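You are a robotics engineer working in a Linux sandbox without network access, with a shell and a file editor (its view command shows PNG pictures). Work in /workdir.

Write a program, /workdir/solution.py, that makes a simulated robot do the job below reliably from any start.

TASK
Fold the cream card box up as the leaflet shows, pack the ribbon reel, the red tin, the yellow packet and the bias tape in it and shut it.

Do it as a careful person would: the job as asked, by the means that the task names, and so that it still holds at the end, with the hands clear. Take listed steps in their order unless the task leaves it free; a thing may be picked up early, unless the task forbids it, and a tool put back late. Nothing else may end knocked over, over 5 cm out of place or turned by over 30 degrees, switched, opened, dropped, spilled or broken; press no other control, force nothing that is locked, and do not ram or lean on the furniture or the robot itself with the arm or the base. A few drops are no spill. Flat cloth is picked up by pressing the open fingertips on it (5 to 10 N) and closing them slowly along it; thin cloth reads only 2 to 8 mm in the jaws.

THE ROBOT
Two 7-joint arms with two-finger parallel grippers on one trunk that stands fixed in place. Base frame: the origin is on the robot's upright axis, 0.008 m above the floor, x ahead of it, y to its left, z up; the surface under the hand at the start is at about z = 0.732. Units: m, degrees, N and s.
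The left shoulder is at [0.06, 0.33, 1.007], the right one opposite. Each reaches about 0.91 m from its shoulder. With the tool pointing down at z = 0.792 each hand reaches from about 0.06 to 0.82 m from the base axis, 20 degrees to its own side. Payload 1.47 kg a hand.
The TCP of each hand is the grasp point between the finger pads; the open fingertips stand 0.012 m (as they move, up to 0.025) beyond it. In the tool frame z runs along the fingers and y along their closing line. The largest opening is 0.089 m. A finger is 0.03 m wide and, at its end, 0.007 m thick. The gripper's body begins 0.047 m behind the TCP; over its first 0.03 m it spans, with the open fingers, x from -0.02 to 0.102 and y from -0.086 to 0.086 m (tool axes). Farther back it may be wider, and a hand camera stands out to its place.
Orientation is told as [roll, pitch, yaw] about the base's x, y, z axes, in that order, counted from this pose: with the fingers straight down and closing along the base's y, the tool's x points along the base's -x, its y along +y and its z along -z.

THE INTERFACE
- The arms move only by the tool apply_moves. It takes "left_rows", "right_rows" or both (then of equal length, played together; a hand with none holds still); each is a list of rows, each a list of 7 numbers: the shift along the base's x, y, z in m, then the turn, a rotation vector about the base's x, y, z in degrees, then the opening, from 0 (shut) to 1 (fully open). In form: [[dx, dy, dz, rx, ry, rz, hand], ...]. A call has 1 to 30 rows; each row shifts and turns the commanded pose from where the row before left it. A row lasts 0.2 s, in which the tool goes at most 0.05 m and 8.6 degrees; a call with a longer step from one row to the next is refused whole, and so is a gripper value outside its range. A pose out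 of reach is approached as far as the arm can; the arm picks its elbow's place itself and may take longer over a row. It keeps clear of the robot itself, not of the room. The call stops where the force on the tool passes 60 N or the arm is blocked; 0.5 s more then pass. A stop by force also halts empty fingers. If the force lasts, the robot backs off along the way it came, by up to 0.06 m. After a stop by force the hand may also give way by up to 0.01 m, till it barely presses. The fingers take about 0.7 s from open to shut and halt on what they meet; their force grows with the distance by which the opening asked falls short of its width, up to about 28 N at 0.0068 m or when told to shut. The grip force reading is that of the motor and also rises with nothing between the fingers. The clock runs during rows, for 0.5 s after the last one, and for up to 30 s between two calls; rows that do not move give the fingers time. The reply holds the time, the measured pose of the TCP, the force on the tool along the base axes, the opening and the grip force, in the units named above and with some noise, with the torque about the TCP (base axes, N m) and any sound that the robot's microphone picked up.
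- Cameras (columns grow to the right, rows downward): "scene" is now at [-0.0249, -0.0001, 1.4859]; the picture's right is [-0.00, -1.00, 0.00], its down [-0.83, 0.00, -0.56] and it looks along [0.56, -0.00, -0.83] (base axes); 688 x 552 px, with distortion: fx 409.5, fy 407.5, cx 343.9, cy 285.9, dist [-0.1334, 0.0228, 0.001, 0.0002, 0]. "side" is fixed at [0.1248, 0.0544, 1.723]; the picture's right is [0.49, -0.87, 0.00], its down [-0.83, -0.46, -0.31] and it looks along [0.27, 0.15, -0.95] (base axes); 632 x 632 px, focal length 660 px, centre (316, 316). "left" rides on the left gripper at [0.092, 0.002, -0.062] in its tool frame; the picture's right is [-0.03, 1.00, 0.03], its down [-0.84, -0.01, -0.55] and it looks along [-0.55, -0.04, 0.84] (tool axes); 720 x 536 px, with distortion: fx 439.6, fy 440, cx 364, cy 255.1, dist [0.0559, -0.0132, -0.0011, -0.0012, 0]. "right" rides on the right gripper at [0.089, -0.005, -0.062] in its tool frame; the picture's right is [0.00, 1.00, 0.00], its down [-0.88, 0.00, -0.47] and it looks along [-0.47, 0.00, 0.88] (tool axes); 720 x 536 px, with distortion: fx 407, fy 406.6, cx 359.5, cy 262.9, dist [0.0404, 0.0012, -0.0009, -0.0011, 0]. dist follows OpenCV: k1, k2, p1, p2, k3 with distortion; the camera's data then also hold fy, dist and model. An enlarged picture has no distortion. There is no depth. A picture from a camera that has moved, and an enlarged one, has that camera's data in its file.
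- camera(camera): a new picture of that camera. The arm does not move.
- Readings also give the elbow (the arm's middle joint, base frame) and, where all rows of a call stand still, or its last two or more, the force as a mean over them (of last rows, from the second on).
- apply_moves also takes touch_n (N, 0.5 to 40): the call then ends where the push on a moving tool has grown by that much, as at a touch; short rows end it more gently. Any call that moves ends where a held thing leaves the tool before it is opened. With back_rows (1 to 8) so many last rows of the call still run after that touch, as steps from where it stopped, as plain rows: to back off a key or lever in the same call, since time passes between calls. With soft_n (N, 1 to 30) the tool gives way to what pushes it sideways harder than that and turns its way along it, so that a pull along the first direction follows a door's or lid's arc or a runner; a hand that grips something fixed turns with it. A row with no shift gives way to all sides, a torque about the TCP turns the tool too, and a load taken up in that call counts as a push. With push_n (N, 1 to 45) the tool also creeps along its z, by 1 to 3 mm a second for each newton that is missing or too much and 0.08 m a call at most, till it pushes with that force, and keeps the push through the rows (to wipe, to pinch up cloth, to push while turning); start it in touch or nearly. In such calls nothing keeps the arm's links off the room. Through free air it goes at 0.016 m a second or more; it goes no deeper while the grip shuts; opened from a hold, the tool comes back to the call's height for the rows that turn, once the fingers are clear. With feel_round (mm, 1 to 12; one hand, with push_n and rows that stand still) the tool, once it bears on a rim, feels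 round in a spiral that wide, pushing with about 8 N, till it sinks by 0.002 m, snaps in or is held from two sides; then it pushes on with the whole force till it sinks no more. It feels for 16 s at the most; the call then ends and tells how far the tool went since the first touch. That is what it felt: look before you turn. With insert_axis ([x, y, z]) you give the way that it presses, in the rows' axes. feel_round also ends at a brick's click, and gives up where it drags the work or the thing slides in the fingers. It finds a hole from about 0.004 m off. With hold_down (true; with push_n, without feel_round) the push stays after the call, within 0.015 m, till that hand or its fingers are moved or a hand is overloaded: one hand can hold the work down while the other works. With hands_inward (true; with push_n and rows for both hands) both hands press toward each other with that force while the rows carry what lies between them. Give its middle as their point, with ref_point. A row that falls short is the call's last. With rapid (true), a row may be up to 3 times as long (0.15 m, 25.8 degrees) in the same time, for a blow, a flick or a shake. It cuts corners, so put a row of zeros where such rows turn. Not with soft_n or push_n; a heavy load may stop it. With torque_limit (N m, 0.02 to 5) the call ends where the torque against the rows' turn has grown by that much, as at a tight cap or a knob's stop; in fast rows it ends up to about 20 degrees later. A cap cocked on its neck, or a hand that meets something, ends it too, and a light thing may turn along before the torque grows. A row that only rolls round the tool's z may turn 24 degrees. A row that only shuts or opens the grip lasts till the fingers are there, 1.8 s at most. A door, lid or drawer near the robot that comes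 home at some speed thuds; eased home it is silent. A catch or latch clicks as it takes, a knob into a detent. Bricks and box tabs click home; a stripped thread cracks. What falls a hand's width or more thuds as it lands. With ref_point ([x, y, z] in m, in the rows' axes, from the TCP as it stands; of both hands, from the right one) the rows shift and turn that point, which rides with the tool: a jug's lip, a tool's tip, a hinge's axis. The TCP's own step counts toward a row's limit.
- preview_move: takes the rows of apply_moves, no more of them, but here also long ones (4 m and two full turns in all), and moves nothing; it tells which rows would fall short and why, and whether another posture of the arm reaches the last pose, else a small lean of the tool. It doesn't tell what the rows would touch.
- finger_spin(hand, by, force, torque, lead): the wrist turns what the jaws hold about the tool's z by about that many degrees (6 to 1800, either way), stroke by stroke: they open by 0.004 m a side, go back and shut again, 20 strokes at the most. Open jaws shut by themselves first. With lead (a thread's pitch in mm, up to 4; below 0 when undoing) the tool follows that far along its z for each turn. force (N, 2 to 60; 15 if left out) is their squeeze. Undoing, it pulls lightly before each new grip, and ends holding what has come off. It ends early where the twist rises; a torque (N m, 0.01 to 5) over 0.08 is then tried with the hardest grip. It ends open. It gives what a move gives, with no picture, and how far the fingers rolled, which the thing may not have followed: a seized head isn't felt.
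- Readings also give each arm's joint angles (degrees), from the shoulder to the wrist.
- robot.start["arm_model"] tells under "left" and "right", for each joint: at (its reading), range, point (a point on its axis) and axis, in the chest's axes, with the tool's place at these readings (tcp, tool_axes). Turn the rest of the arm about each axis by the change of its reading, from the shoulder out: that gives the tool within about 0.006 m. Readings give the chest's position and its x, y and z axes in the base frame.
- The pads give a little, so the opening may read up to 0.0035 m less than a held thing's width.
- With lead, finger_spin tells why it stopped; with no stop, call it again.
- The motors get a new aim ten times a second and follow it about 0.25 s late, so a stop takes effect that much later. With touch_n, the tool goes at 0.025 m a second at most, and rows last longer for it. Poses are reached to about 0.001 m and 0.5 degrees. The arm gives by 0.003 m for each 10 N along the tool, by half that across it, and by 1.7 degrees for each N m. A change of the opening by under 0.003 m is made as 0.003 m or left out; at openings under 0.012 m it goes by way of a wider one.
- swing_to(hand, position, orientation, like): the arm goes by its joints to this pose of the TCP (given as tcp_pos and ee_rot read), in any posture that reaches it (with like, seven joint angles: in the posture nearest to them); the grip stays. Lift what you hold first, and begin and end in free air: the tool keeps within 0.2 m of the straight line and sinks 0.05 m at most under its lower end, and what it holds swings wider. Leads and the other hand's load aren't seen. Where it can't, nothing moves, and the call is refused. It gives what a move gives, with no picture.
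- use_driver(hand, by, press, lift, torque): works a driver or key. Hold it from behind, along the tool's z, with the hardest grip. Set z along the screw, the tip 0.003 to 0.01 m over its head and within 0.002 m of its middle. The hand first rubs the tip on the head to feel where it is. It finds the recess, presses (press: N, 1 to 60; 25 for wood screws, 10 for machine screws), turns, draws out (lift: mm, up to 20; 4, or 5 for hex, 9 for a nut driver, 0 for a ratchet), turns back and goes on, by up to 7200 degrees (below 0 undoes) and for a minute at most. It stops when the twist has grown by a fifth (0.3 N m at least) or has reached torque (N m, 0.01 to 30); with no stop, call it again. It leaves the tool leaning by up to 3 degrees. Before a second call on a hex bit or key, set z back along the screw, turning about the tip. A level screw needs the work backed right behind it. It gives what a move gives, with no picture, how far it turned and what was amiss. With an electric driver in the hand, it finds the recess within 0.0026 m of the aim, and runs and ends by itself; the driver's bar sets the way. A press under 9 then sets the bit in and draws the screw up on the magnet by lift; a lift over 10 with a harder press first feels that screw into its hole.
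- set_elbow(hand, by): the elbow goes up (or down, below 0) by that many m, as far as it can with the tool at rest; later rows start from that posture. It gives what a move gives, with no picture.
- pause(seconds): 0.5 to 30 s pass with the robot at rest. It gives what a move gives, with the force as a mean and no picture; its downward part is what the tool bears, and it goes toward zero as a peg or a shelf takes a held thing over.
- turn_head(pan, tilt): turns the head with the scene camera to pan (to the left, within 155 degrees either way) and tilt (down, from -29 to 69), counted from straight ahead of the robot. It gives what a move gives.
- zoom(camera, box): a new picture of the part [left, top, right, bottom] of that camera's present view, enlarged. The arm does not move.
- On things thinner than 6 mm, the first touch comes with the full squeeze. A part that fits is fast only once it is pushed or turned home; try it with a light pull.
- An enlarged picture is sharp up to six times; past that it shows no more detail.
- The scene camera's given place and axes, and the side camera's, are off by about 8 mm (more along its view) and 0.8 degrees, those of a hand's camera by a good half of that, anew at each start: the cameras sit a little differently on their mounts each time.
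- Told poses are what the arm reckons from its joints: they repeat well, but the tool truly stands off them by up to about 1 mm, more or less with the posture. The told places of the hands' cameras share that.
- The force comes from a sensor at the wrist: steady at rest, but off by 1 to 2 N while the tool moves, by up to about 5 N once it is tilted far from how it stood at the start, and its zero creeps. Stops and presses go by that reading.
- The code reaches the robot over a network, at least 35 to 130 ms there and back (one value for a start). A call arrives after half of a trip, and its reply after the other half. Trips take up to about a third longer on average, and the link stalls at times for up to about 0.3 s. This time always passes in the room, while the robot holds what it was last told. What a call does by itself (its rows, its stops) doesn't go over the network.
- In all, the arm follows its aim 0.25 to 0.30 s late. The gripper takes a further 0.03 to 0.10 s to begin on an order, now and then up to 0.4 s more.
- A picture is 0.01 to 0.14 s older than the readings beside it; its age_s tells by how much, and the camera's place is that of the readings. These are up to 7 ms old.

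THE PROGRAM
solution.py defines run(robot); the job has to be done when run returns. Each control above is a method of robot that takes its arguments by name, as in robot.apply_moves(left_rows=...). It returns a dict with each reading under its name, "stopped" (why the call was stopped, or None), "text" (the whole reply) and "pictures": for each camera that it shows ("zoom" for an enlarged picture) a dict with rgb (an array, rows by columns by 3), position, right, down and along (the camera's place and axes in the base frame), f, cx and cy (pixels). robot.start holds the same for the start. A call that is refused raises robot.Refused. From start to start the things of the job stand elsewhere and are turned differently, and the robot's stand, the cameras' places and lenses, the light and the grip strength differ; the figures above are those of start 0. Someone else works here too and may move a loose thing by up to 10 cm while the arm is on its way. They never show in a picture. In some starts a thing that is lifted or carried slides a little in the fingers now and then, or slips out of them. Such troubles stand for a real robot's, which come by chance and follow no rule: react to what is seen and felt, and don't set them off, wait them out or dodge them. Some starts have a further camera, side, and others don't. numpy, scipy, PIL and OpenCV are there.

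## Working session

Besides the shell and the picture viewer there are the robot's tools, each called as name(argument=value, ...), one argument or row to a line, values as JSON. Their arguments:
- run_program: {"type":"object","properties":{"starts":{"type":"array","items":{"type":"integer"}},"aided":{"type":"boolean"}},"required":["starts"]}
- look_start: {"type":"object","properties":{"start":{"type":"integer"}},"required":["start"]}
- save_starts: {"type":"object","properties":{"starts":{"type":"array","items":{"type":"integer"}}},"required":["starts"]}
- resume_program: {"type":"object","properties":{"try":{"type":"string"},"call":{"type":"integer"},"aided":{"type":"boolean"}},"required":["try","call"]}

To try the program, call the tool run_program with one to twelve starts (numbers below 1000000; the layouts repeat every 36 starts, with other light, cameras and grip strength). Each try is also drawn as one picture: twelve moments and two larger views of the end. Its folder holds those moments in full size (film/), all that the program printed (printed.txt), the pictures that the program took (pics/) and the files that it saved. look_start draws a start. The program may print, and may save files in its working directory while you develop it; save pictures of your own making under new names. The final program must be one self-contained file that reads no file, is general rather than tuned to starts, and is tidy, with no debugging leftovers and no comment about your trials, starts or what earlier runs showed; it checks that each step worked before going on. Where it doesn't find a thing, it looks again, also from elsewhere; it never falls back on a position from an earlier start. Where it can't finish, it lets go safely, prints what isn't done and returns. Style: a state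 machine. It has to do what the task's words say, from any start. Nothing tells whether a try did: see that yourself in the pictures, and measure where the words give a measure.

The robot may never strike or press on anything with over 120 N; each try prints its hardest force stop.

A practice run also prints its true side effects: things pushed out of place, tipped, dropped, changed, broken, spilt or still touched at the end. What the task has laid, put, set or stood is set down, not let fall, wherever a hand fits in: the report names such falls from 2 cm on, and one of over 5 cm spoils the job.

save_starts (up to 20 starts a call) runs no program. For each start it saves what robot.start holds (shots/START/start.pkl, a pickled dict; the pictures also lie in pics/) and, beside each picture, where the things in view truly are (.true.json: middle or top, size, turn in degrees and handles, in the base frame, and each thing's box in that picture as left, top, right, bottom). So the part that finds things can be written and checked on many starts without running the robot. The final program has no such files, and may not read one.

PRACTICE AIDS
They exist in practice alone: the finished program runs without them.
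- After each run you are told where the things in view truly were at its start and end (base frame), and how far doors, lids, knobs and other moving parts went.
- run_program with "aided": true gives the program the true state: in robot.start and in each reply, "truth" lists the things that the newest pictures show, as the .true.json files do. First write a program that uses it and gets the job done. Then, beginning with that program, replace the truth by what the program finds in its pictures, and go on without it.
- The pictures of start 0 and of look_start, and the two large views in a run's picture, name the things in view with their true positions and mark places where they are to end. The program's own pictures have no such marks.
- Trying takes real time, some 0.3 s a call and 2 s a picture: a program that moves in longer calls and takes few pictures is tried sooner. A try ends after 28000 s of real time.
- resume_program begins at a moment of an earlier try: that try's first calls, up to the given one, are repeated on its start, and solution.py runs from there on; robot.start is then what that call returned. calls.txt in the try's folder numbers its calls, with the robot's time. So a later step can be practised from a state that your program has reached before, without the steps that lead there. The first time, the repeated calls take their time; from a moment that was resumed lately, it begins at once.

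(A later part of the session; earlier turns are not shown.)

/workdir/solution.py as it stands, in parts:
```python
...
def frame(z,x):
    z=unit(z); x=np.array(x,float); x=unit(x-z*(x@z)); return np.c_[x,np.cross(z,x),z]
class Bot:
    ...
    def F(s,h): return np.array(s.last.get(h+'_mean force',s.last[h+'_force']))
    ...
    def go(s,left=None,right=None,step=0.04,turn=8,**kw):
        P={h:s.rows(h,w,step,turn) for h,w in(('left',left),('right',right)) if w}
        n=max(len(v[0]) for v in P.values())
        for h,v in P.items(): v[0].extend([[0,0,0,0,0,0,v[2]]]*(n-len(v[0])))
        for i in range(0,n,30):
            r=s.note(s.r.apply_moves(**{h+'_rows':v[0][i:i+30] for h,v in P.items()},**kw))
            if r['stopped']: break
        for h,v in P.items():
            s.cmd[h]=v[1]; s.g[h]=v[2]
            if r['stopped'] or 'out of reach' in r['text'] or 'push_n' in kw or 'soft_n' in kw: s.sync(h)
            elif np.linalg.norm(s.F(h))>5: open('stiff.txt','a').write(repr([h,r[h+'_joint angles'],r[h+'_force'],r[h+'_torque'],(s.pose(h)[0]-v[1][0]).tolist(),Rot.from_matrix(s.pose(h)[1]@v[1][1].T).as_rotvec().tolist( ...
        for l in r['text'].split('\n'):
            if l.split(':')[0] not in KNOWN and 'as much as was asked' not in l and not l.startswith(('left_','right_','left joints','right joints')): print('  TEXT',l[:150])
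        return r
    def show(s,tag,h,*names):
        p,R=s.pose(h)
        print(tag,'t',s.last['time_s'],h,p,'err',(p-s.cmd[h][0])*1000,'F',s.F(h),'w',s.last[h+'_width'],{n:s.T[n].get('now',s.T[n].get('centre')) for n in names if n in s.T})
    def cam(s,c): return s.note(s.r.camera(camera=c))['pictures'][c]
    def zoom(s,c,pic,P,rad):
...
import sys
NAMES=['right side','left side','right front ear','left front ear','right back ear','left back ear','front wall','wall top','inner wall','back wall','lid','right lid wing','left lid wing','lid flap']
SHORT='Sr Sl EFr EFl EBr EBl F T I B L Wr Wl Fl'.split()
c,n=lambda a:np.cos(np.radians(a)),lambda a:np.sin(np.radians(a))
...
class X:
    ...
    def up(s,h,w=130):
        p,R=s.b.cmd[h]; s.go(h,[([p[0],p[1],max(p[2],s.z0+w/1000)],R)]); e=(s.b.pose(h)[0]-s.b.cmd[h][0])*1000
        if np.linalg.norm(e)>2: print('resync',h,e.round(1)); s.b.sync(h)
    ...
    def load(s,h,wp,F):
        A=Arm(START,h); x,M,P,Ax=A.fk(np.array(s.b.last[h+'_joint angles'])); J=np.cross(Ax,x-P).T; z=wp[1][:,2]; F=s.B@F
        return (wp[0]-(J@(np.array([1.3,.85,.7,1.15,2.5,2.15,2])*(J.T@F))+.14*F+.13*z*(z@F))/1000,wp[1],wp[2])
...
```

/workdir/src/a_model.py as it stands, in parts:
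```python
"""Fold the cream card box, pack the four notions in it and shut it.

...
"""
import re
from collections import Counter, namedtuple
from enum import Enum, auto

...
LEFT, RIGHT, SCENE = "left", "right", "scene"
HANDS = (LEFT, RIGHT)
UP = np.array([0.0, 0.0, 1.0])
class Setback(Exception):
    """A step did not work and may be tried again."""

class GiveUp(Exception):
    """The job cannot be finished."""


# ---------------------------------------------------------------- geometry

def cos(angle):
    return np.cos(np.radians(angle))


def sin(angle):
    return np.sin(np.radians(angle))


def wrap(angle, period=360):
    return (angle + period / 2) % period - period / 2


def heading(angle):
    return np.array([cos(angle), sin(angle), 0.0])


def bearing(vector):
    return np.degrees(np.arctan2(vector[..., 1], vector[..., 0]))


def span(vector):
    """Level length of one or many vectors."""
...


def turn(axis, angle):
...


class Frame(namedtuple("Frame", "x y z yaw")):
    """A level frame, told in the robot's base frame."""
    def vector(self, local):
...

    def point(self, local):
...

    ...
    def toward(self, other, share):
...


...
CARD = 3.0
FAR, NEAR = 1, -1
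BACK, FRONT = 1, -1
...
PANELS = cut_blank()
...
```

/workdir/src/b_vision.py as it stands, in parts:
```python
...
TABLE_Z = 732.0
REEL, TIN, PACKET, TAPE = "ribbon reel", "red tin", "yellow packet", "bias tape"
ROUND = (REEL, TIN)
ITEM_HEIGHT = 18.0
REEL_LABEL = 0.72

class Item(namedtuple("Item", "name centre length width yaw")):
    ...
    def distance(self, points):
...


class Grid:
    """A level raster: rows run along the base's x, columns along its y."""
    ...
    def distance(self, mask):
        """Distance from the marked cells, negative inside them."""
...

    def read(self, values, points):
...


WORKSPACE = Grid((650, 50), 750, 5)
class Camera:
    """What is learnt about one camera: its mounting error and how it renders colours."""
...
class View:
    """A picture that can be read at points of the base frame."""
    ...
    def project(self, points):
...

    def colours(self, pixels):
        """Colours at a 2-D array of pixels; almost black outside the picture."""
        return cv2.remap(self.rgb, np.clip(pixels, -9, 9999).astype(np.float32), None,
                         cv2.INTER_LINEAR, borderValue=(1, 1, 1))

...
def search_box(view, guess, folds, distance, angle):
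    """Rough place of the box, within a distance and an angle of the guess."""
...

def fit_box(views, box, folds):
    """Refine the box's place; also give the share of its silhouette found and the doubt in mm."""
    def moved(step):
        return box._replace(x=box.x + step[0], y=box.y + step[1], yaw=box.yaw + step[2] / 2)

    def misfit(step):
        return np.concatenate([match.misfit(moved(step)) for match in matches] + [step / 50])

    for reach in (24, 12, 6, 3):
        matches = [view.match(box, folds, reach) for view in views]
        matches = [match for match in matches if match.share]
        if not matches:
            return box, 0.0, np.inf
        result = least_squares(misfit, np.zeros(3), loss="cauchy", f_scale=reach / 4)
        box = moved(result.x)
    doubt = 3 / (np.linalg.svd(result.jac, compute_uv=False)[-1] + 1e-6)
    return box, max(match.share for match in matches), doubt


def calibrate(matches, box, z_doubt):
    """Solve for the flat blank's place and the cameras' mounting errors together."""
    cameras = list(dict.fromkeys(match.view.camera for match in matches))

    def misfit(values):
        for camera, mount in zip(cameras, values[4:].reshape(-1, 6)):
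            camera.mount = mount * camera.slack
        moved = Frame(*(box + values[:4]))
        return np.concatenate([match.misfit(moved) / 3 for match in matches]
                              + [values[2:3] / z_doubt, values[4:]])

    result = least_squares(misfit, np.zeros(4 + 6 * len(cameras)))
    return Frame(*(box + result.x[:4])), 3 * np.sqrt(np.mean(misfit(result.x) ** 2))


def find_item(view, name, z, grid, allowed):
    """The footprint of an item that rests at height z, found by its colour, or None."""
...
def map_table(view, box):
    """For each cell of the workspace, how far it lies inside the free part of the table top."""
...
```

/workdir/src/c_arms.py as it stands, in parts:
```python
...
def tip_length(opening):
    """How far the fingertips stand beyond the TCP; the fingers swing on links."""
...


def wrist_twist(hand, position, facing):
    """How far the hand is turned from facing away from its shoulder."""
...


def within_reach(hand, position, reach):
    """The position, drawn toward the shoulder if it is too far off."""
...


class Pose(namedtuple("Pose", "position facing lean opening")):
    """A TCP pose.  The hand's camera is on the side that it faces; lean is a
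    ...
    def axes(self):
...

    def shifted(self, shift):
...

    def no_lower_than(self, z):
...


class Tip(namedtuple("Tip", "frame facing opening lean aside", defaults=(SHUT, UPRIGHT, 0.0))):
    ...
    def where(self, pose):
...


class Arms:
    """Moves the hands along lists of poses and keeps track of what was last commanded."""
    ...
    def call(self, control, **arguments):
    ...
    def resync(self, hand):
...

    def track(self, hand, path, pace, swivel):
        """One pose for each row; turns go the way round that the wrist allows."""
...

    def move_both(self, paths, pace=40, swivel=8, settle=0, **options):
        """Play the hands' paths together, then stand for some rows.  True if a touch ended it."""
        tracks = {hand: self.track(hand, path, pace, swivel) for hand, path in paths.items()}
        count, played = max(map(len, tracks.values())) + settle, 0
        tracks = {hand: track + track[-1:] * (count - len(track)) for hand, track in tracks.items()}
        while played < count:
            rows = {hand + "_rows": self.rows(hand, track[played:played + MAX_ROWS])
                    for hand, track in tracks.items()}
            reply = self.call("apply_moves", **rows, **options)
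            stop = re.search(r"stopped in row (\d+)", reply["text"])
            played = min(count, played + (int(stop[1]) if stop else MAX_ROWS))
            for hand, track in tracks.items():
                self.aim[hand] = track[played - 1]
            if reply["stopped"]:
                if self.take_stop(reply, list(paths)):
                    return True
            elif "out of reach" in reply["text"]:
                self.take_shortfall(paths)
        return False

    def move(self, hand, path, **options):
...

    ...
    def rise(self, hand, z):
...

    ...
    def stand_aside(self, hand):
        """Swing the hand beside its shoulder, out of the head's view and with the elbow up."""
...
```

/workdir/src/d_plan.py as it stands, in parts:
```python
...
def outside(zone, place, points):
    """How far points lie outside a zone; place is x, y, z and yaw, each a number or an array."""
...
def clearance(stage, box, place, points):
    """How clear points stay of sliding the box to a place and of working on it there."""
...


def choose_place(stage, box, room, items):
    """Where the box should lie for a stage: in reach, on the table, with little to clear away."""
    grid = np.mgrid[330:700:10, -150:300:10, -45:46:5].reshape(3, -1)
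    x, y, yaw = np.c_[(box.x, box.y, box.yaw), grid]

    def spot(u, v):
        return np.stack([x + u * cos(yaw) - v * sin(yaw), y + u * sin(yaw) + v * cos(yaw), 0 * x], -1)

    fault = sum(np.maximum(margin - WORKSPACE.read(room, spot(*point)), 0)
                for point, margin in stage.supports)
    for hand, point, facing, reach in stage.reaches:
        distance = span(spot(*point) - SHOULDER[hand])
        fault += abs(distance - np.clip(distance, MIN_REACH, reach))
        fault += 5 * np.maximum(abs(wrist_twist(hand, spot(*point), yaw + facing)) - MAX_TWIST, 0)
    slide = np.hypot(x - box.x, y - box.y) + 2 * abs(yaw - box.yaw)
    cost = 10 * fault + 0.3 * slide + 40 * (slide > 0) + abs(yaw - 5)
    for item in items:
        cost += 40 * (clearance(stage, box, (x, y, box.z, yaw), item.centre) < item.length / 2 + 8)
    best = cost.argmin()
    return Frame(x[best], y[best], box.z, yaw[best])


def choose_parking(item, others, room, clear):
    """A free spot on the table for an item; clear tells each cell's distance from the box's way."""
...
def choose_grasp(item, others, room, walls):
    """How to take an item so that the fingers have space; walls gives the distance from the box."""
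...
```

View /workdir/m.png

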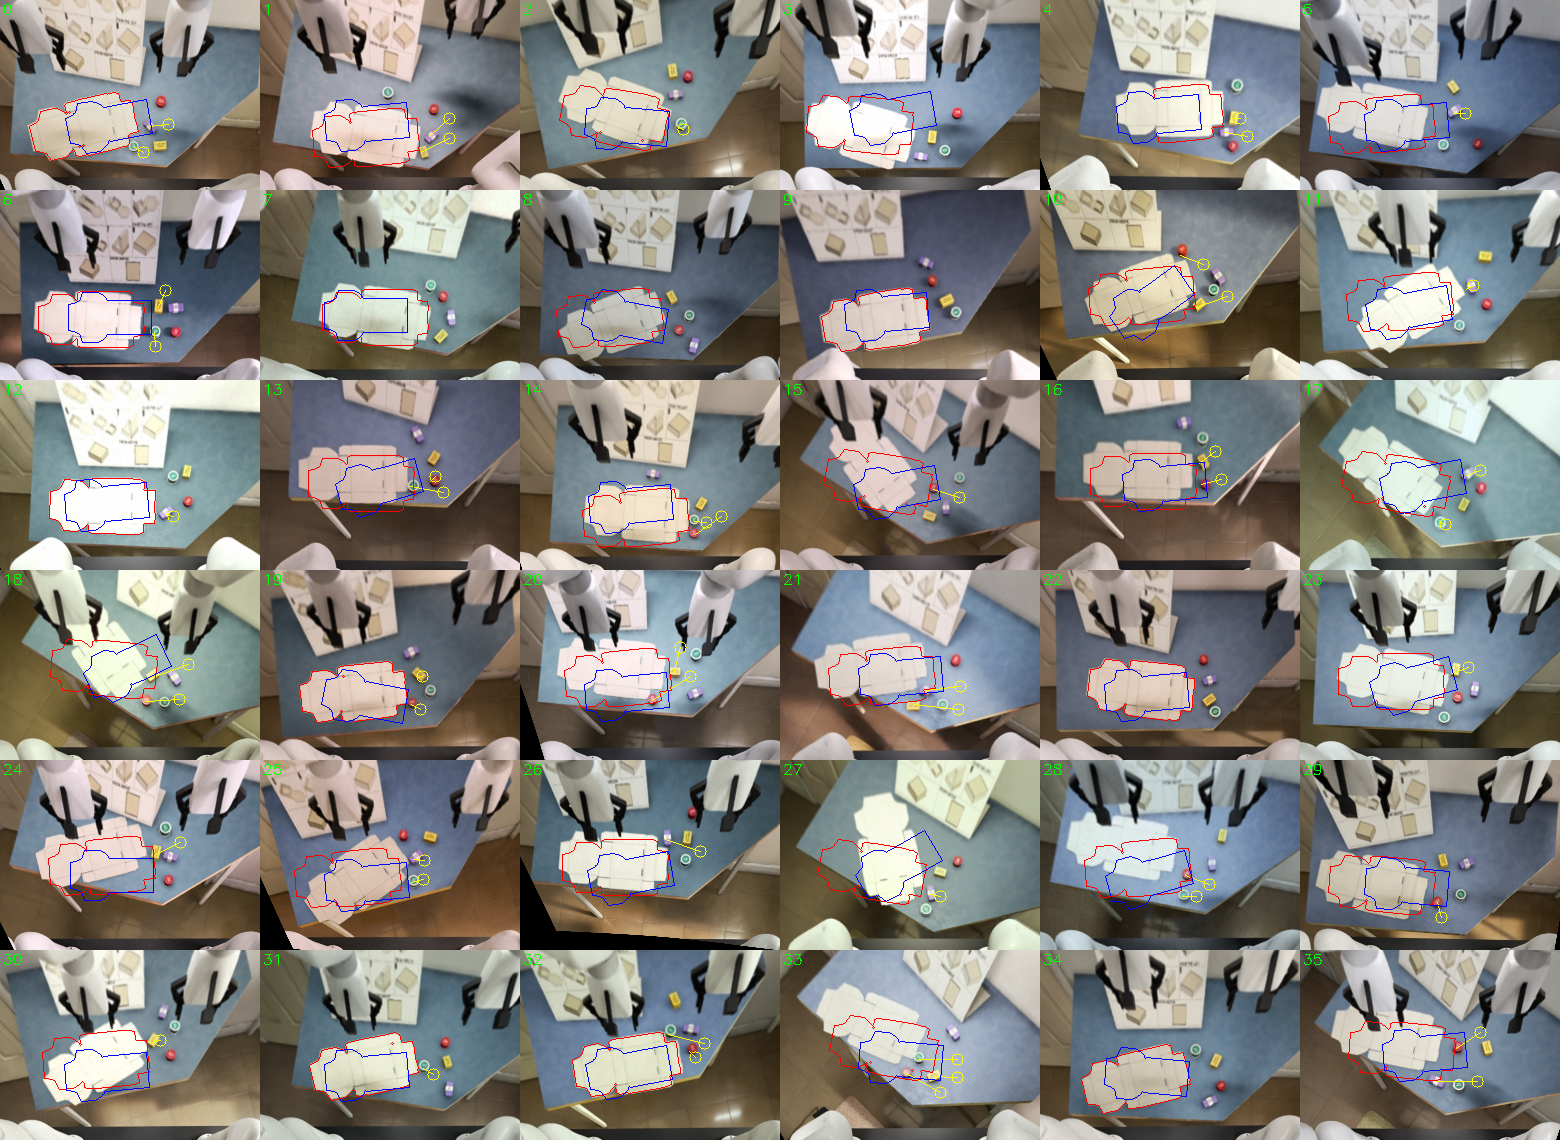

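```bash
cd /workdir && python3 - <<'E'
s=open('/workdir/src/b_vision.py').read()
a=s.index('def fit_box'); b=s.index('def calibrate')
s=s[:a]+'''Sighting = namedtuple("Sighting", "box match doubt")


def fit_box(view, box, folds):
    """Refine the box's place by its silhouette; the doubt is in mm."""
    def moved(step):
        return box._replace(x=box.x + step[0], y=box.y + step[1], yaw=box.yaw + step[2] / 2)

    def misfit(step):
        return np.concatenate([match.misfit(moved(step)), step / 50])

    for reach in (24, 12, 6, 4):
        match = view.match(box, folds, reach)
        if not match.share:
            return Sighting(box, match, np.inf)
        result = least_squares(misfit, np.zeros(3), loss="cauchy", f_scale=reach / 4)
        box = moved(result.x)
    return Sighting(box, match, 3 / (np.linalg.svd(result.jac, compute_uv=False)[-1] + 1e-6))


def sight_box(view, guess, folds, distance, angle):
    """The better of two fits: where the box is thought to be, and where a search puts it."""
    starts = guess, search_box(view, guess, folds, distance, angle)
    return max((fit_box(view, start, folds) for start in starts), key=lambda fit: len(fit.match.points))


'''+s[b:]
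open('/workdir/src/b_vision.py','w').write(s)
E
cat > src/e_eyes.py <<'E'


# ---------------------------------------------------------------- keeping track of things

CLEAR_HEIGHT = 130
FACING = {LEFT: 90, RIGHT: -90}
HEAD_POSES = ((0, 56), (20, 52), (-20, 52), (0, 42))


class Bench:
    """What is known of the table, the box and the items, and the looks that keep it true."""

    def __init__(self, arms):
        self.arms = arms
        self.cameras, self.folds, self.items = {}, {}, {}
        self.box = Frame(520, 100, TABLE_Z, 0)
        self.room = None
        self.head_poses = itertools.cycle(HEAD_POSES)

    def view(self, camera):
        return View(self.cameras[camera], self.arms.call("camera", camera=camera)["pictures"][camera])

    def close_up(self, scene, radius):
        """An enlarged picture of the box from the head."""
        pixels = scene.project(self.box.point([(0, 60, 0) + radius * heading(a) for a in range(0, 360, 30)]))
        corners = np.clip([pixels.min(0), pixels.max(0)], 0, scene.rgb.shape[1::-1])
        reply = self.arms.call("zoom", camera=SCENE, box=corners.astype(int).ravel().tolist())
        return View(scene.camera, reply["pictures"]["zoom"])

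    def turn_head(self):
        pan, tilt = next(self.head_poses)
        self.arms.call("turn_head", pan=pan, tilt=tilt)

    def view_from(self, hand, position, facing):
        facing += np.clip(twist := wrist_twist(hand, position, facing), -MAX_TWIST, MAX_TWIST) - twist
        pose = Pose(within_reach(hand, position, UPRIGHT_REACH), facing, UPRIGHT, OPEN)
        self.arms.travel(hand, pose, self.box.z + CLEAR_HEIGHT)
        return self.view(hand)

    def overview(self):
        for hand in HANDS:
            self.arms.stand_aside(hand)
        return self.view(SCENE)

    def survey(self):
        """Find the flat blank, calibrate the cameras on it, feel its height and map the table."""
        self.cameras = {SCENE: Camera(1), LEFT: Camera(0.6), RIGHT: Camera(0.6)}
        scene = self.overview()
        self.box = search_box(scene, Frame(520, 100, TABLE_Z, 0), {}, 350, 180)
        if fit_box(scene, self.box, {}).match.share < 0.3:
            raise Setback("the blank is not in view")
        views = [self.close_up(scene, 330)]
        for hand, v, facing in ((RIGHT, -150, -90), (LEFT, 150, -70), (LEFT, 130, 90)):
            views.append(self.view_from(hand, self.box.point((-30, v, 210)), self.box.yaw + facing))
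        matches = [view.match(sight_box(view, self.box, {}, 45, 3).box, {}, 8) for view in views]
        self.box, _ = calibrate([match for match in matches if match.share > 0.3], self.box, 30)
        box = self.box._replace(z=self.feel_height())
        for reach in (8, 3):
            matches = [view.match(self.box, {}, reach) for view in views]
            self.box, misfit = calibrate([match for match in matches if match.share], box, 0.1)
        if misfit > 1.5 or sum(match.share > 0.3 for match in matches) < 3:
            raise Setback("the views of the blank disagree")
        self.room = map_table(scene, self.box)
        self.spot_items(scene, SLOTS)

    def feel_height(self):
        tip = Tip(self.box, FACING[LEFT])
        self.arms.travel(LEFT, tip.at((-30, 50, 25)), self.box.z + CLEAR_HEIGHT)
        if not self.arms.move(LEFT, [tip.at((-30, 50, -20))], pace=3, touch_n=3):
            raise Setback("the finger did not meet the blank")
        height = self.box.z + tip.where(self.arms.pose(LEFT))[2] - CARD
        self.arms.rise(LEFT, height + CLEAR_HEIGHT)
        return height

    def spot_items(self, scene, names):
        """Rough places of items from the head, which is turned if one does not show."""
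        grid = Grid((550, 0), 500, 2)
        on_table = WORKSPACE.read(self.room, grid.xy) > -5
        for _ in HEAD_POSES:
            found = {name: find_item(scene, name, self.box.z, grid, on_table) for name in names}
            for name, item in found.items():
                if item:
                    self.items[name] = item._replace(length=USUAL_SIZE[name][0], width=USUAL_SIZE[name][1])
            names = [name for name, item in found.items() if not item]
            if not names:
                return
            self.turn_head()
            scene = self.view(SCENE)
        raise Setback("cannot see the " + " or the ".join(names))

    def locate(self, hand, v):
        """Find the box exactly, from a hand that stands over its middle line."""
        for _ in range(3):
            view = self.view_from(hand, self.box.point((0, v, 190)), self.box.yaw + FACING[hand])
            box, match, doubt = sight_box(view, self.box, self.folds, 110, 21)
            if match.share < 0.2 or doubt > 3:
                break
            shift, self.box = span(np.subtract(box, self.box)), box
            if shift < 20:
                return view
        raise Setback("the box is not where it was")

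    def find_again(self):
        """Look for the box from the head, with both hands out of the way."""
        scene = self.overview()
        box, match, _ = sight_box(scene, self.box, self.folds, 200, 60)
        if match.share > 0.2:
            self.box = box

    def rest_height(self, point):
        inside = outside([(85, -80, 80)], self.box, point) == 0
        return self.box.z + CARD * inside

    def measure_items(self, view):
        """Update the items that show whole near where they were; give their names."""
        seen = []
        for name, known in self.items.items():
            grid = Grid(known.centre, 150, 1)
            item = find_item(view, name, self.rest_height(known.centre), grid,
                             WORKSPACE.read(self.room, grid.xy) > -5)
            if item and item.whole and view.shows(item.centre + UP * ITEM_HEIGHT, item.length / 2 + 4):
                self.items[name] = item
                seen.append(name)
        return seen

    def others(self, name):
        return [item for item in self.items.values() if item.name != name]

    def from_walls(self, points):
        """Level distance of points from the parts of the box that stand up."""
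        if "front" not in self.folds:
            return np.full(len(points), 100.0)
        local = self.box.local(points)
        tray = abs(np.maximum(abs(local[:, 0]) - 86, abs(local[:, 1]) - 78)) - 4
        return np.minimum(tray, outside([(88, 140, 320)], self.box, points))
E
cat > src/f_job.py <<'E'


# ---------------------------------------------------------------- the job

WALL_TOP = 57
SET_TIME = 8
SLOTS = {REEL: (28, 40), TAPE: (-39, 33), TIN: (-33, -37), PACKET: (37, -31)}


class State(Enum):
    SURVEY = "finding the blank and the items"
    PLACE_BLANK = "laying the blank within reach"
    SIDES = "folding up the sides"
    BACK_EARS = "folding in the back ears"
    FRONT_EARS = "folding in the front ears"
    FRONT_WALL = "folding up the front wall"
    INNER_WALL = "rolling the inner wall into its slots"
    PLACE_TRAY = "bringing the lid within reach"
    WINGS = "folding up the lid's wings"
    FLAP = "folding up the lid's flap"
    PACK = "packing the items"
    SHUT = "shutting the lid"
    DONE = "done"


class Job:
    """The state machine: each state's method does a step, checks it and names the next state."""

    def __init__(self, robot):
        self.arms = Arms(robot)
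        self.bench = Bench(self.arms)
        self.seats = {}
        self.packed = []

    @property
    def box(self):
        return self.bench.box

    def run(self, state=State.SURVEY):
        setbacks, upset = Counter(), False
        while state is not State.DONE:
            try:
                if upset:
                    self.recover(state)
                state, upset = getattr(self, state.name.lower())(), False
            except Setback as setback:
                print(f"Setback in {state.value}: {setback}.")
                setbacks[state] += 1
                upset = True
                if setbacks[state] > (8 if state is State.PACK else 4):
                    return self.give_up(state)
        print("The box is folded, packed and shut.")

    def recover(self, state):
        self.let_go()
        if state is State.SURVEY:
            self.bench.turn_head()
        else:
            self.bench.find_again()

    def give_up(self, state):
        with contextlib.suppress(Setback):
            self.let_go()
        states = list(State)
        print("Not done:", ", ".join(left.value for left in states[states.index(state):-1]) + ".")

    def let_go(self):
        """Set down what is held, take the load off the box and draw the hands up and apart."""
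        if self.arms.carrying:
            self.set_down(self.arms.aim[RIGHT].position[2] - self.box.z)
        for hand in HANDS:
            self.unload(hand)
        for hand in HANDS:
            above = self.arms.aim[hand].no_lower_than(self.box.z + 220)
            self.arms.move(hand, [above.shifted(20 * heading(self.box.yaw + FACING[hand]))], pace=20)
            self.arms.resync(hand)

    # ------------------------------------------------------------ shared moves

    def travel(self, hand, goal):
        self.arms.travel(hand, goal, self.box.z + CLEAR_HEIGHT)

    def against(self, hand, pose, force):
        return self.arms.against(hand, pose, self.box.vector(force))

    def force(self, hand):
        return self.arms.force(hand) @ turn(UP, self.box.yaw)

    def hold(self, hand, v, lean, load, height=CARD):
        """Pin the box down with shut fingers on its middle line, leaning away from the other hand."""
        tip = Tip(self.box, FACING[hand], SHUT, lean * heading(FACING[hand]))
        seat = np.array([0, v, height + 13 * sin(lean)])
        self.travel(hand, tip.at(seat + 5 * UP))
        self.seats[hand] = tip.at(seat)
        self.brace(hand, (0, 0, load))
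        if abs(tip.where(self.arms.pose(hand))[2] - seat[2]) > 6:
            raise Setback("the holding hand is not on the box")

    def brace(self, hand, force):
        """Press on the seat, ready for the sideways push of the other hand."""
        self.arms.move(hand, [self.against(hand, self.seats[hand], force)], pace=5, settle=2)

    def unload(self, hand):
        if hand in self.seats:
            self.arms.move(hand, [self.seats.pop(hand)], pace=5, settle=2)

    def pin(self, hand, v, lean, load, watch):
        """Hold the box with one hand while the other watches that it is where it should be."""
        other = LEFT if hand == RIGHT else RIGHT
        self.bench.locate(other, watch)
        aimed_at = self.box.point((0, v, 0))
        self.hold(hand, v, lean, load)
        self.bench.locate(other, watch)
        if span(self.box.point((0, v, 0)) - aimed_at) > 8:
            raise Setback("the box moved before it was held")

    def withdraw(self, hand, v):
        self.unload(hand)
        self.travel(hand, Tip(self.box, FACING[hand]).at((0, v, CLEAR_HEIGHT)))

    # ------------------------------------------------------------ folding

    def pry(self, hand, pad, hinge, outward, length, angle, squeeze):
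        """Push a pad on a flat panel's edge, toward its crease, and swing it up by friction.

        The crease then keeps the edge high enough for a finger to get under it.
        """
        def at(radius, height, push=0, support=0):
            return self.against(hand, pad.at(hinge + radius * outward + height * UP),
                                push * outward + support * UP)

        self.travel(hand, at(length + 6, 5))
        self.arms.move(hand, [at(length + 6, 0, 0, 4), at(length + 2, 0, 1, 4), at(length - 1, 0, squeeze, 3)],
                       pace=3, settle=2)
        contact = pad.where(self.arms.pose(hand)) - hinge
        radius, path = min(contact @ outward, length + 1), []
        for a in range(4, angle + 1, 4):
            bend = min(a / 15, 1) * 210 / length
            path.append(at(radius * cos(a), contact[2] + radius * sin(a),
                           squeeze * cos(a) + bend * sin(a), squeeze * sin(a) - bend * cos(a)))
        self.arms.move(hand, path)
        self.arms.move(hand, [at((length + 3) * cos(0.8 * angle), (length + 3) * sin(0.8 * angle)),
                              at(length + 6, length * sin(0.4 * angle))])

    def fold_up(self, name, along, length, overfold=None):
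        """Stand a panel up with the left hand.  An overfold (angle, force) makes it stay upright."""
        panel = PANELS[name]
        outward = heading(panel.outward)
        facing = 0 if panel.outward == 90 else 90
        hinge = np.array([*panel.hinge, 0]) + along * heading(facing)
        pad = Tip(self.box, facing, OPEN, 3 * outward, OPEN / 2 * sin(facing - panel.outward))
        pitch = 15 * heading(facing) if overfold else UPRIGHT
        lever = length - 12

        def at(radius, height, pitched=0):
            return pad.at(hinge + radius * outward + height * UP, lean=pad.lean + pitched * pitch)

        def on_face(a, gap=0):
            return at(lever * cos(a) + 1.5 * sin(a), 1.5 + gap + lever * sin(a) - 1.5 * cos(a), 1)

        self.pry(LEFT, pad, hinge, outward, length, 48, 15)
        self.arms.move(LEFT, [at(length + 5, length * sin(18) - 12)]
                       + [at((length - 6) * cos(a), (length - 6) * sin(a) - 10) for a in (20, 30, 40)]
                       + [at(length * cos(a) - 3, length * sin(a) - 10.5, (a - 40) / 50)
                          for a in range(50, 91, 10)], settle=2)
        if self.force(LEFT) @ outward < 1.8:
            raise Setback("the panel did not come up")
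        if overfold:
            top, press = overfold
            self.arms.move(LEFT, [self.against(LEFT, on_face(a), np.interp(a, (133, top), (5, press))
                                               * (sin(a) * outward - cos(a) * UP))
                                  for a in (100, 110, 120, 128, *np.linspace(134, top, 4))], settle=2)
            self.arms.call("pause", seconds=SET_TIME)
            self.arms.move(LEFT, [on_face(a, 2) for a in range(top, 59, -10)])
        else:
            self.arms.move(LEFT, [at(length, 35)])

    def fold_ear(self, hand, su, sv):
        """Sweep an ear round its corner, then pinch it against its side so that it stays in."""
        tip = Tip(self.box, FACING[hand])

        def at(inward, beyond, opening, height=22):
            return tip.at((su * (86.5 - inward), sv * (78.2 + beyond), height), opening=opening)

        self.travel(hand, at(-45, 58, SHUT, 9))
        self.arms.move(hand, [at(44 * sin(a) - 14, 44 * cos(a) + 16, SHUT, 9 + 8 * sin(a))
                              for a in range(0, 79, 13)], pace=10, settle=2)
        self.arms.move(hand, [at(20, 25, 20), at(10, 25, 40)] + [at(0, 25, 60)] * 3 + [at(0, -30, 60)],
                       pace=10, settle=2)
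        self.arms.move(hand, [at(0, -30, opening) for opening in (45, 30, 20, 12)], settle=2)
        self.arms.move(hand, [at(0, -30, opening) for opening in (30, 45, 60, 60)]
                       + [at(0, 20, 60), at(0, 20, 60, 100)], pace=20)

    def survey(self):
        self.bench.survey()
        return State.PLACE_BLANK

    def place_blank(self):
        place = self.make_room(TRAY_STAGE, LID_STAGE)
        if place != self.box:
            self.withdraw(RIGHT, -200)
            self.bench.locate(LEFT, 130)
            self.carry_blank(place)
            self.bench.locate(LEFT, 130)
            self.check_place(place)
        return State.SIDES

    def sides(self):
        self.withdraw(RIGHT, -200)
        self.pin(RIGHT, -30, 25, 42, watch=130)
        for su in (FAR, NEAR):
            if ("side", su) not in self.bench.folds:
                self.brace(RIGHT, (-6 * su, 0, 42))
                self.fold_up(("side", su), 38, 53.2, overfold=(146, 19))
                self.bench.folds["side", su] = 87
                self.bench.locate(LEFT, 130)
        return State.BACK_EARS

    def back_ears(self):
        if RIGHT not in self.seats:
            self.pin(RIGHT, -30, 25, 42, watch=130)
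        self.fold_ears(LEFT, BACK)
        self.withdraw(RIGHT, -200)
        return State.FRONT_EARS

    def front_ears(self):
        self.hold_for_front()
        self.fold_ears(RIGHT, FRONT)
        return State.FRONT_WALL

    def fold_ears(self, hand, sv):
        for su in (FAR, NEAR):
            if ("ear", su, sv) not in self.bench.folds:
                self.fold_ear(hand, su, sv)
                self.bench.folds["ear", su, sv] = 91
                self.bench.locate(hand, 130 * sv)

    def hold_for_front(self):
        if LEFT not in self.seats:
            self.pin(LEFT, 45, 20, 40, watch=-130)

    def front_wall(self):
        """Raise the front wall; it is too long to pry, so its last panel is pried first."""
        self.hold_for_front()
        self.brace(LEFT, (0, 5, 40))
        outward = heading(-90)
        pad = Tip(self.box, 0, OPEN, 3 * outward, OPEN / 2)

        def at(radius, angle, drop):
            return pad.at((0, -81.5 - radius * cos(angle), radius * sin(angle) - drop))

        self.pry(RIGHT, pad, 138 * outward, outward, 54.2, 56, 14)
        self.arms.move(RIGHT, [at(116, 0, -2)] * 2 + [at(103, a, 12) for a in range(10, 81, 5)], settle=2)
        self.arms.move(RIGHT, [at(116, a, 0) for a in (60, 45, 30)])
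        self.bench.folds.update(front=35, rim=10, inner=10)
        return State.INNER_WALL

    def inner_wall(self):
        """Push the wall upright, roll its inner part over the ears and press till the tabs click."""
        self.hold_for_front()
        tip = Tip(self.box, FACING[RIGHT])

        def at(v, height):
            return tip.at((0, v, height))

        clicks = self.arms.clicks
        self.travel(RIGHT, at(-205, 45))
        self.arms.move(RIGHT, [at(-98 - 97 * cos(a), 1.5 + 97 * sin(a)) for a in range(40, 91, 10)]
                       + [at(-98 + 44 * sin(a), 56 + 44 * cos(a)) for a in range(15, 61, 15)], pace=10)
        self.arms.move(RIGHT, [at(-40, 70), at(-22, 68)], pace=6, settle=1)
        self.arms.move(RIGHT, [at(-26.5, 67)], settle=2)
        self.arms.move(RIGHT, [at(-62.5 + 36 * sin(a), 61 - (a - 90) / 20 + 36 * cos(a))
                               for a in range(90, 171, 5)] + [at(-50, 9)], pace=5)
        self.arms.move(RIGHT, [at(-70, 9)], pace=2, settle=2)
        self.arms.move(RIGHT, [at(-35, 15), at(-35, 75), at(-78, 75), at(-78, 62)], pace=10)
        self.arms.move(RIGHT, [self.against(RIGHT, at(-78, WALL_TOP), load * UP) for load in (3, 10, 20, 30)],
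                       pace=2, settle=4)
        self.arms.move(RIGHT, [at(-78, WALL_TOP), at(-78, 80)], pace=10)
        if self.arms.clicks - clicks < 2:
            raise Setback("the tabs did not click into their slots")
        self.bench.folds.update(front=90, rim=90, inner=90)
        self.withdraw(LEFT, 200)
        return State.PLACE_TRAY

    def place_tray(self):
        place = self.make_room(LID_STAGE)
        if place != self.box:
            self.bench.locate(RIGHT, -130)
            self.draw_tray(place)
            self.bench.locate(RIGHT, -130)
            self.check_place(place)
        return State.WINGS

    def wings(self):
        self.pin(RIGHT, 168, 25, 38, watch=310)
        for su in (FAR, NEAR):
            if ("wing", su) not in self.bench.folds:
                self.brace(RIGHT, (-6 * su, 0, 38))
                self.fold_up(("wing", su), 238, 45, overfold=(151, 5))
                self.bench.folds["wing", su] = 91
                self.bench.locate(LEFT, 310)
        self.unload(RIGHT)
        return State.FLAP

    def flap(self):
        """The flap is left springy, so that it will bear on the front wall and keep the lid shut."""
        self.pin(RIGHT, 146, 25, 38, watch=310)
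        self.brace(RIGHT, (0, -6, 38))
        self.fold_up("flap", 0, 45)
        self.bench.folds["flap"] = 45
        self.bench.locate(LEFT, 310)
        self.withdraw(RIGHT, -100)
        return State.PACK

    # ------------------------------------------------------------ moving the box

    def make_room(self, *stages):
        """Choose the box's place for the first stage, and park the items that are in its way."""
        bench, moves, start = self.bench, [], self.box
        for stage in stages:
            place = choose_place(stage, start, bench.room, bench.items.values())
            moves.append((stage, start, place))
            start = place
        clear = np.min([clearance(*move, WORKSPACE.xy) for move in moves], axis=0)
        for name in SLOTS:
            item = bench.items[name]
            if clearance(*moves[0], item.centre) < item.length / 2 + 8:
                self.arms.stand_aside(LEFT)
                self.park(name, clear)
        return moves[0][2]

    def way_to(self, place):
        steps = max(span(np.subtract(place, self.box)) / 8, abs(place.yaw - self.box.yaw) / 2, 1)
        return [self.box.toward(place, share) for share in np.linspace(0, 1, int(steps) + 2)[1:]]

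    def check_place(self, place):
        if span(np.subtract(place, self.box)) > 15 or abs(place.yaw - self.box.yaw) > 5:
            raise Setback("the box did not follow the hand")

    def carry_blank(self, place):
        """Clamp the flat blank lightly between a pad of each hand, edge to edge, and slide it."""
        edges = {LEFT: np.array([-123, 138.1, 0]), RIGHT: np.array([-83, -192.2, 0])}
        outward = {hand: heading(FACING[hand]) for hand in HANDS}
        pads = {hand: Tip(self.box, 0, OPEN, 3 * outward[hand], -OPEN / 2 * outward[hand][1]) for hand in HANDS}

        def play(steps, **options):
            self.arms.move_both({hand: [
                self.arms.against(hand, pads[hand].at(edges[hand] + gap * outward[hand] + height * UP, frame=box),
                                  box.vector(push * outward[hand] + support * UP))
                for box, gap, height, push, support in steps] for hand in HANDS}, **options)

        for hand in HANDS:
            self.travel(hand, pads[hand].at(edges[hand] + 5 * outward[hand] + 6 * UP))
        play([(self.box, 5, 0, 0, 3), (self.box, 2, 0, 1, 3), (self.box, -0.5, 0, 6, 2)], pace=3, settle=3)
        for _ in range(2):
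            edges = {hand: pads[hand].where(self.arms.pose(hand)) for hand in HANDS}
            play([(self.box, 0, 1.2, 5.5, 0)], settle=3)
        way = self.way_to(place)
        for first in range(0, len(way), 6):
            if min(self.force(hand) @ outward[hand] for hand in HANDS) < 1.5:
                raise Setback("the blank is not between the pads")
            play([(box, 0, 0.5, 5.5, 0) for box in way[first:first + 6]], settle=2)
            self.bench.box = way[first:first + 6][-1]
        play([(place, 0, 0.5, 0, 0), (place, 4, 0.5, 0, 0), (place, 5, 12, 0, 0)], pace=4)

    def draw_tray(self, place):
        """Take the tray by its front wall and slide it."""
        tip, grip = Tip(self.box, 0, 6), (0, -78, 35)
        self.travel(RIGHT, tip.at(grip, opening=40))
        self.arms.move(RIGHT, [tip.at(grip)], settle=4)
        if self.arms.pose(RIGHT).opening < 6.5:
            self.arms.move(RIGHT, [tip.at(grip, opening=40)], settle=2)
            raise Setback("the front wall is not in the fingers")
        self.arms.move(RIGHT, [tip.at(grip, frame=box) for box in self.way_to(place)], settle=1)
        self.bench.box = place
        self.arms.move(RIGHT, [tip.at(grip, frame=place, opening=40)], settle=2)

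    # ------------------------------------------------------------ moving the items

    def plan_grasp(self, name):
        bench = self.bench
        return choose_grasp(bench.items[name], bench.others(name), bench.room, bench.from_walls)

    def pick(self, name):
        """Look at an item from close by, till it is seen to stay put, and take it."""
        bench = self.bench
        view = bench.view_from(RIGHT, bench.items[name].centre + 120 * UP, self.plan_grasp(name).facing)
        for _ in range(4):
            if name not in bench.measure_items(view):
                bench.spot_items(bench.overview(), [name])
            item, grasp = bench.items[name], self.plan_grasp(name)
            tip = Tip(Frame(*item.centre, grasp.facing), 0, grasp.width, grasp.pitch * heading(0))
            low = tip.at((0, 0, 4 + 15 * abs(sin(grasp.pitch))))._replace(opening=grasp.opening)
            self.travel(RIGHT, low.shifted(60 * UP))
            view = bench.view(RIGHT)
            if name in bench.measure_items(view) and span(bench.items[name].centre - item.centre) < 4:
                break
        else:
            raise Setback(f"the {name} cannot be seen from close by")
        self.arms.move(RIGHT, [low.shifted(25 * UP)], pace=20)
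        if self.arms.move(RIGHT, [low], pace=5, touch_n=5):
            raise Setback(f"the fingers met something beside the {name}")
        self.arms.move(RIGHT, [low._replace(opening=grasp.width - 10)], settle=3)
        if self.arms.pose(RIGHT).opening < grasp.width - 8:
            self.arms.move(RIGHT, [low], settle=2)
            raise Setback(f"the {name} is not in the fingers")
        self.arms.carrying = True
        return tip, tip.where(low)

    def carry(self, name, goal):
        """Carry the held item low, but over the box's walls, to above a goal, and set it down."""
        start, path = self.arms.aim[RIGHT], []
        goal = goal._replace(opening=start.opening)
        for pose in [start] * 2 + self.arms.track(RIGHT, [goal], 20, 8):
            over_box = "front" in self.bench.folds and outside([(90, -85, 335)], self.box, pose.position) < 95
            path.append(pose.shifted(UP * (WALL_TOP + 12 if over_box else 32)))
        self.arms.move(RIGHT, path, pace=20, settle=1)
        if self.arms.pose(RIGHT).opening < start.opening + 2:
            raise Setback(f"the {name} slipped out of the fingers")
        self.set_down(path[-1].position[2] - goal.position[2] + 4)

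    def set_down(self, depth):
        """Lower the held item till it stands on something, and open just enough to leave it."""
        aim = self.arms.aim[RIGHT]
        self.arms.carrying = False
        if self.arms.pose(RIGHT).opening > aim.opening + 2:
            self.arms.move(RIGHT, [aim.shifted(-depth * UP)], pace=5, touch_n=4)
            loose = self.arms.aim[RIGHT]._replace(opening=self.arms.pose(RIGHT).opening + 9)
            self.arms.move(RIGHT, [loose], settle=3)
            self.arms.move(RIGHT, [loose.shifted(70 * UP)], pace=20)

    def park(self, name, clear):
        bench = self.bench
        tip, grip = self.pick(name)
        item = bench.items[name]
        spot = choose_parking(item, bench.others(name), bench.room, clear)
        spin = 0
        if name not in ROUND:
            spin = wrap(bearing(spot - SHOULDER[RIGHT]) - 90 - item.yaw, 180)
        self.carry(name, tip.at(grip, frame=Frame(*spot, tip.frame.yaw + spin)))
        bench.items[name] = item._replace(centre=spot, yaw=item.yaw + spin)

    def is_packed(self, name):
        return outside([(70, -58, 62)], self.box, self.bench.items[name].centre) == 0

    def pack(self):
        """Move one item; the state comes again till a look into the box shows all four."""
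        bench = self.bench
        seen = bench.measure_items(bench.locate(RIGHT, -60))
        unsure = [name for name in SLOTS if self.is_packed(name) and name not in seen]
        if unsure:
            bench.spot_items(bench.overview(), unsure)
        name = next((name for name in SLOTS if not self.is_packed(name)), None)
        if name is None:
            return State.SHUT
        grasp = self.plan_grasp(name)
        if grasp.pitch or grasp.width > bench.items[name].width:
            self.park(name, clearance(LID_STAGE, self.box, self.box, WORKSPACE.xy))
        else:
            tip, grip = self.pick(name)
            slot = Frame(*self.box.point((*SLOTS[name], CARD)), self.box.yaw + FACING[RIGHT])
            self.carry(name, tip.at(grip, frame=slot))
            bench.items[name] = bench.items[name]._replace(centre=np.array(slot[:3]), yaw=slot.yaw)
        return State.PACK

    # ------------------------------------------------------------ shutting

    def shut(self):
        """The left hand swings the lid over and lowers it while the right tucks the flap in."""
        self.bench.locate(LEFT, 310)
        self.hold(RIGHT, -67, 38, 22, height=WALL_TOP)
        self.swing_lid()
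        self.tuck_flap()
        self.press_lid()
        self.bench.overview()
        return State.DONE

    def lid_finger(self, v, height, lean):
        """Pose for the outer face of the left hand's leading finger."""
        return Tip(self.box, 0, OPEN, lean * heading(90), 51).at((0, v, height))

    def on_lid(self, along, slope, lean=25, hinge=82):
        return self.lid_finger(hinge - along * cos(slope) + 1.5 * sin(slope),
                               54.3 + along * sin(slope) + 1.5 * cos(slope), lean)

    def swing_lid(self):
        """Push back wall and lid upright by the flap, then slide onto the lid and tip it forward."""
        def under_flap(wall, lid, flap, along):
            lid, flap = wall + lid, wall + lid + flap
            return self.lid_finger(
                81.6 + 52.9 * cos(wall) + 153.2 * cos(lid) + along * cos(flap) + 1.5 * sin(flap),
                1.5 + 52.9 * sin(wall) + 153.2 * sin(lid) + along * sin(flap) - 1.5 * cos(flap), 20)

        def on_arc(radius, slope, lean):
            return self.lid_finger(82 - radius * cos(slope), 54.4 + radius * sin(slope), lean)

        self.travel(LEFT, self.lid_finger(335, 14, 20))
        self.arms.move(LEFT, [self.lid_finger(312, 14, 20)]
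                       + [under_flap(a, min(a, 12), 52, 20) for a in (2, 5, 10, 15, 20, 25, 30)])
        self.arms.move(LEFT, [under_flap(a, 15, 60, 18) for a in range(35, 86, 5)], settle=3)
        self.arms.move(LEFT, [on_arc(164, *step) for step in ((70, 27), (65, 34), (60, 41), (56, 48), (53, 55))],
                       settle=2)
        self.arms.move(LEFT, [on_arc(134, 52, 53)], pace=10, settle=1)
        self.arms.move(LEFT, [self.on_lid(*step) for step in
                              ((128, 50, 45), (114, 49, 38), (100, 47, 31), (84, 45), (84, 42), (84, 38))], settle=3)
        if np.linalg.norm(self.force(LEFT)) > 8:
            raise Setback("the lid is caught on a wall")

    def tuck_flap(self):
        """The left hand straddles the back corner, which frees the right to push the flap in."""
        holder = Tip(self.box, FACING[RIGHT], SHUT, 38 * heading(FACING[RIGHT]))

        def straddle(lean):
            return Tip(self.box, 0, OPEN, lean * heading(90), -OPEN / 2).at((0, 92, 44))

        def pusher(v, height):
            return holder.at((0, v, height), lean=UPRIGHT)

        self.unload(RIGHT)
        self.arms.move(RIGHT, [holder.at((0, -69, 72)), holder.at((0, -150, 72))])
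        self.arms.move(LEFT, [self.on_lid(84, 32, hinge=85), self.on_lid(85, 26, hinge=88), straddle(25)],
                       pace=5, settle=3)
        self.arms.move(RIGHT, [pusher(-135, 68)])
        self.arms.move(RIGHT, [pusher(-113, 68), pusher(-95, 58), pusher(-79, 58)], pace=5, settle=2)
        self.arms.move(LEFT, [straddle(13)], swivel=1, settle=2)
        self.arms.move(RIGHT, [pusher(-165, 70)])
        self.arms.move(LEFT, [straddle(16).shifted(self.box.vector((0, 8, 16))), self.lid_finger(120, 150, 20),
                              self.lid_finger(200, 250, 0)])

    def press_lid(self):
        tip = Tip(self.box, FACING[RIGHT])
        self.travel(RIGHT, tip.at((0, -58, 110)))
        self.arms.move(RIGHT, [tip.at((0, -58, 66))], pace=10, settle=3)
        self.arms.move(RIGHT, [self.against(RIGHT, tip.at((0, -58, WALL_TOP - 1)), 6 * UP)], pace=5, settle=3)
        self.arms.move(RIGHT, [tip.at((0, -58, WALL_TOP + 1)), tip.at((0, -58, CLEAR_HEIGHT))])


def run(robot):
    Job(robot).run()
E
python3 - <<'E'
s=open('/workdir/src/a_model.py').read()
s=s.replace('import re\n','import contextlib\nimport itertools\nimport re\n').replace('from enum import Enum, auto','from enum import Enum').replace('''class GiveUp(Exception):
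    """The job cannot be finished."""


''','')
open('/workdir/src/a_model.py','w').write(s)
s=open('/workdir/src/b_vision.py').read()
s=s.replace('ITEM_HEIGHT = 18.0\n','USUAL_SIZE = {REEL: (52, 52), TIN: (46, 46), PACKET: (58, 37), TAPE: (72, 35)}\nITEM_HEIGHT = 18.0\n')
s=s.replace('''    def colours(self''','''    def shows(self, centre, radius):
        pixels = self.project(np.array([centre + radius * heading(a) for a in range(0, 360, 30)]))
        return (pixels > 0).all() and (pixels < self.rgb.shape[1::-1]).all()

    def colours(self''')
open('/workdir/src/b_vision.py','w').write(s)
E
cat > dev/trace.py <<'E'


# ======== development tracing (not part of the final program)
import sys, pickle, traceback, time
np.set_printoptions(precision=1, suppress=True, linewidth=200)
_NAMES=dict(zip(['right side','left side','right front ear','left front ear','right back ear','left back ear','front wall','wall top','inner wall','back wall','lid','right lid wing','left lid wing','lid flap'],'Sr Sl EFr EFl EBr EBl F T I B L Wr Wl Fl'.split()))
_T={}; _prev={}; _V=[]; _job=[None]; _n=[0]
def _f(a,p=0): return ','.join('%.*f'%(p,x) for x in a)
_call=Arms.call
def _traced(self,control,**kw):
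    r=_call(self,control,**kw); _n[0]+=1; job=_job[0]
    tr=r.get('truth') or []
    for t in tr if isinstance(tr,list) else tr['things']: _T[t['name']]=t
    st=[f for f in traceback.extract_stack()[:-1] if f.name not in('move','move_both','<listcomp>','play','view')]
    o='%d %s:%d %s'%(_n[0],st[-1].name,st[-1].lineno,'' if control=='apply_moves' else control)
    for h in HANDS:
        if h+'_rows' in kw or control=='pause':
            p=self.pose(h); o+=' %s(%s) w%.1f F(%s)'%(h[0],_f(job.box.local(p.position+p.axes[:,2]*tip_length(p.opening)),1),p.opening,_f(job.force(h),1))
    for n,k in _NAMES.items():
        t=_T.get('cream card box '+n)
        if t and abs(t['now']-_prev.get(k,0))>1.5: o+=' %s=%.0f'%(k,t['now']); _prev[k]=t['now']
    t=_T.get('cream card box')
    if t:
        e=np.r_[job.box.local(1000*np.array(t['centre']))[:2],wrap(t['yaw']-job.box.yaw,180),t['tilt']]
        if abs(e-_prev.get('e',0)).max()>.9: o+=' box(%s)'%_f(e,1); _prev['e']=e
    for l in r['text'].split('\n'):
        if l.startswith(('stopped','heard')) or 'out of reach' in l: o+=' !touch' if 'as much as' in l else ' !!'+l[:140]
    print(o)
    for k,p in (r.get('pictures') or {}).items():
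        _V.append(dict(n=_n[0],cam=kw['camera'],pic={**p,'rgb':cv2.imencode('.png',p['rgb'])[1]},truth=dict(_T),box=tuple(job.box),folds=dict(job.bench.folds),where=[f.name for f in st[-4:]]))
    return r
Arms.call=_traced
def _spy(name,fmt):
    g=globals()[name]
    def w(*a,**k):
        r=g(*a,**k); print('  #',name,fmt(r)); return r
    globals()[name]=w
def _sb(r):
    t=_T.get('cream card box'); e=' err(%s)'%_f(np.r_[r.box.local(1000*np.array(t['centre']))[:2],wrap(t['yaw']-r.box.yaw,180)],1) if t else ''
    return '%s n%d share %.2f doubt %.1f%s'%(_f(r.box,1),len(r.match.points),r.match.share,r.doubt,e)
_spy('sight_box',_sb); _spy('calibrate',lambda r:_f([*r[0],r[1]],2)); _spy('choose_place',_f)
_mi=Bench.measure_items
def _measure(self,view):
    seen=_mi(self,view); o=''
    for n in seen:
        it=self.items[n]; t=_T.get(n); o+=' %s(%s|%.0fx%.0f%s)'%(n.split()[1],_f(self.box.local(it.centre)[:2]),it.length,it.width,' e%.0f'%span(it.centre-1000*np.array(t['centre'])) if t else '')
    print('  # items',o); return seen
Bench.measure_items=_measure
for _s in list(State)[:-1]:
    def _mk(name):
        g=getattr(Job,name)
        def w(self): print('==',name,'call',_n[0],'t',self.arms.readings['time_s']); _save(self,name); return g(self)
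        return w
    setattr(Job,_s.name.lower(),_mk(_s.name.lower()))
_S={}
def _save(job,name):
    b=job.bench
    _S[_n[0]]=dict(state=name,box=tuple(map(float,b.box)),folds=dict(b.folds),items={n:(i.centre.tolist(),*map(float,i[2:])) for n,i in b.items.items()},cams={k:(c.mount.tolist(),None if c.white is None else c.white.tolist(),None if c.white is None else float(c.table_blue)) for k,c in b.cameras.items()},
        room=None if b.room is None else cv2.imencode('.png',(b.room>0).astype(np.uint8))[1].tobytes(),aim={h:[np.array(x).tolist() for x in p] for h,p in job.arms.aim.items()},seats={h:[np.array(x).tolist() for x in p] for h,p in job.seats.items()})
RESUME=None; STOP=None
def run(robot):
    sys.stdout=open('log.txt','w',buffering=1)
    job=_job[0]=Job(robot); state=State.SURVEY
    if RESUME:
        R=RESUME; b=job.bench; state=State[R['state'].upper()]; b.box=Frame(*R['box']); b.folds=R['folds']; _n[0]=R['n']
        b.items={n:Item(n,np.array(v[0]),*v[1:]) for n,v in R['items'].items()}
        for k,(m,w,t) in R['cams'].items():
            c=b.cameras[k]=Camera(1); c.mount=np.array(m); c.white=np.array(w,np.float32); c.table_blue=t
        b.room=WORKSPACE.distance(cv2.imdecode(np.frombuffer(R['room'],np.uint8),0)==0)
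        P=lambda v:Pose(np.array(v[0]),v[1],np.array(v[2]),v[3])
        job.arms.aim={h:P(v) for h,v in R['aim'].items()}; job.seats={h:P(v) for h,v in R['seats'].items()}
    if STOP: setattr(Job,STOP,lambda self:State.DONE)
    try: job.run(state)
    except Exception: traceback.print_exc(file=sys.stdout)
    pickle.dump(dict(views=_V,states=_S),open('D.pkl','wb'))
E
cat > build.sh <<'E'
#!/bin/bash
# build.sh [final] | build.sh [resume RUN CALL] [extra python]
cd /workdir; cat src/*.py > solution.py
[ "$1" = final ] && exit
cat dev/trace.py >> solution.py
if [ "$1" = resume ]; then python3 -c "
import pickle; S=pickle.load(open('runs/$2/D.pkl','rb'))['states']; print('RESUME=',repr({**S[$3],'n':$3}))" >> solution.py; shift 3; fi
echo "$1" >> solution.py; python3 -c "import solution"
E
chmod +x build.sh; ./build.sh "STOP='place_tray'"; wc -l solution.py
```

```text
1472 solution.py
```

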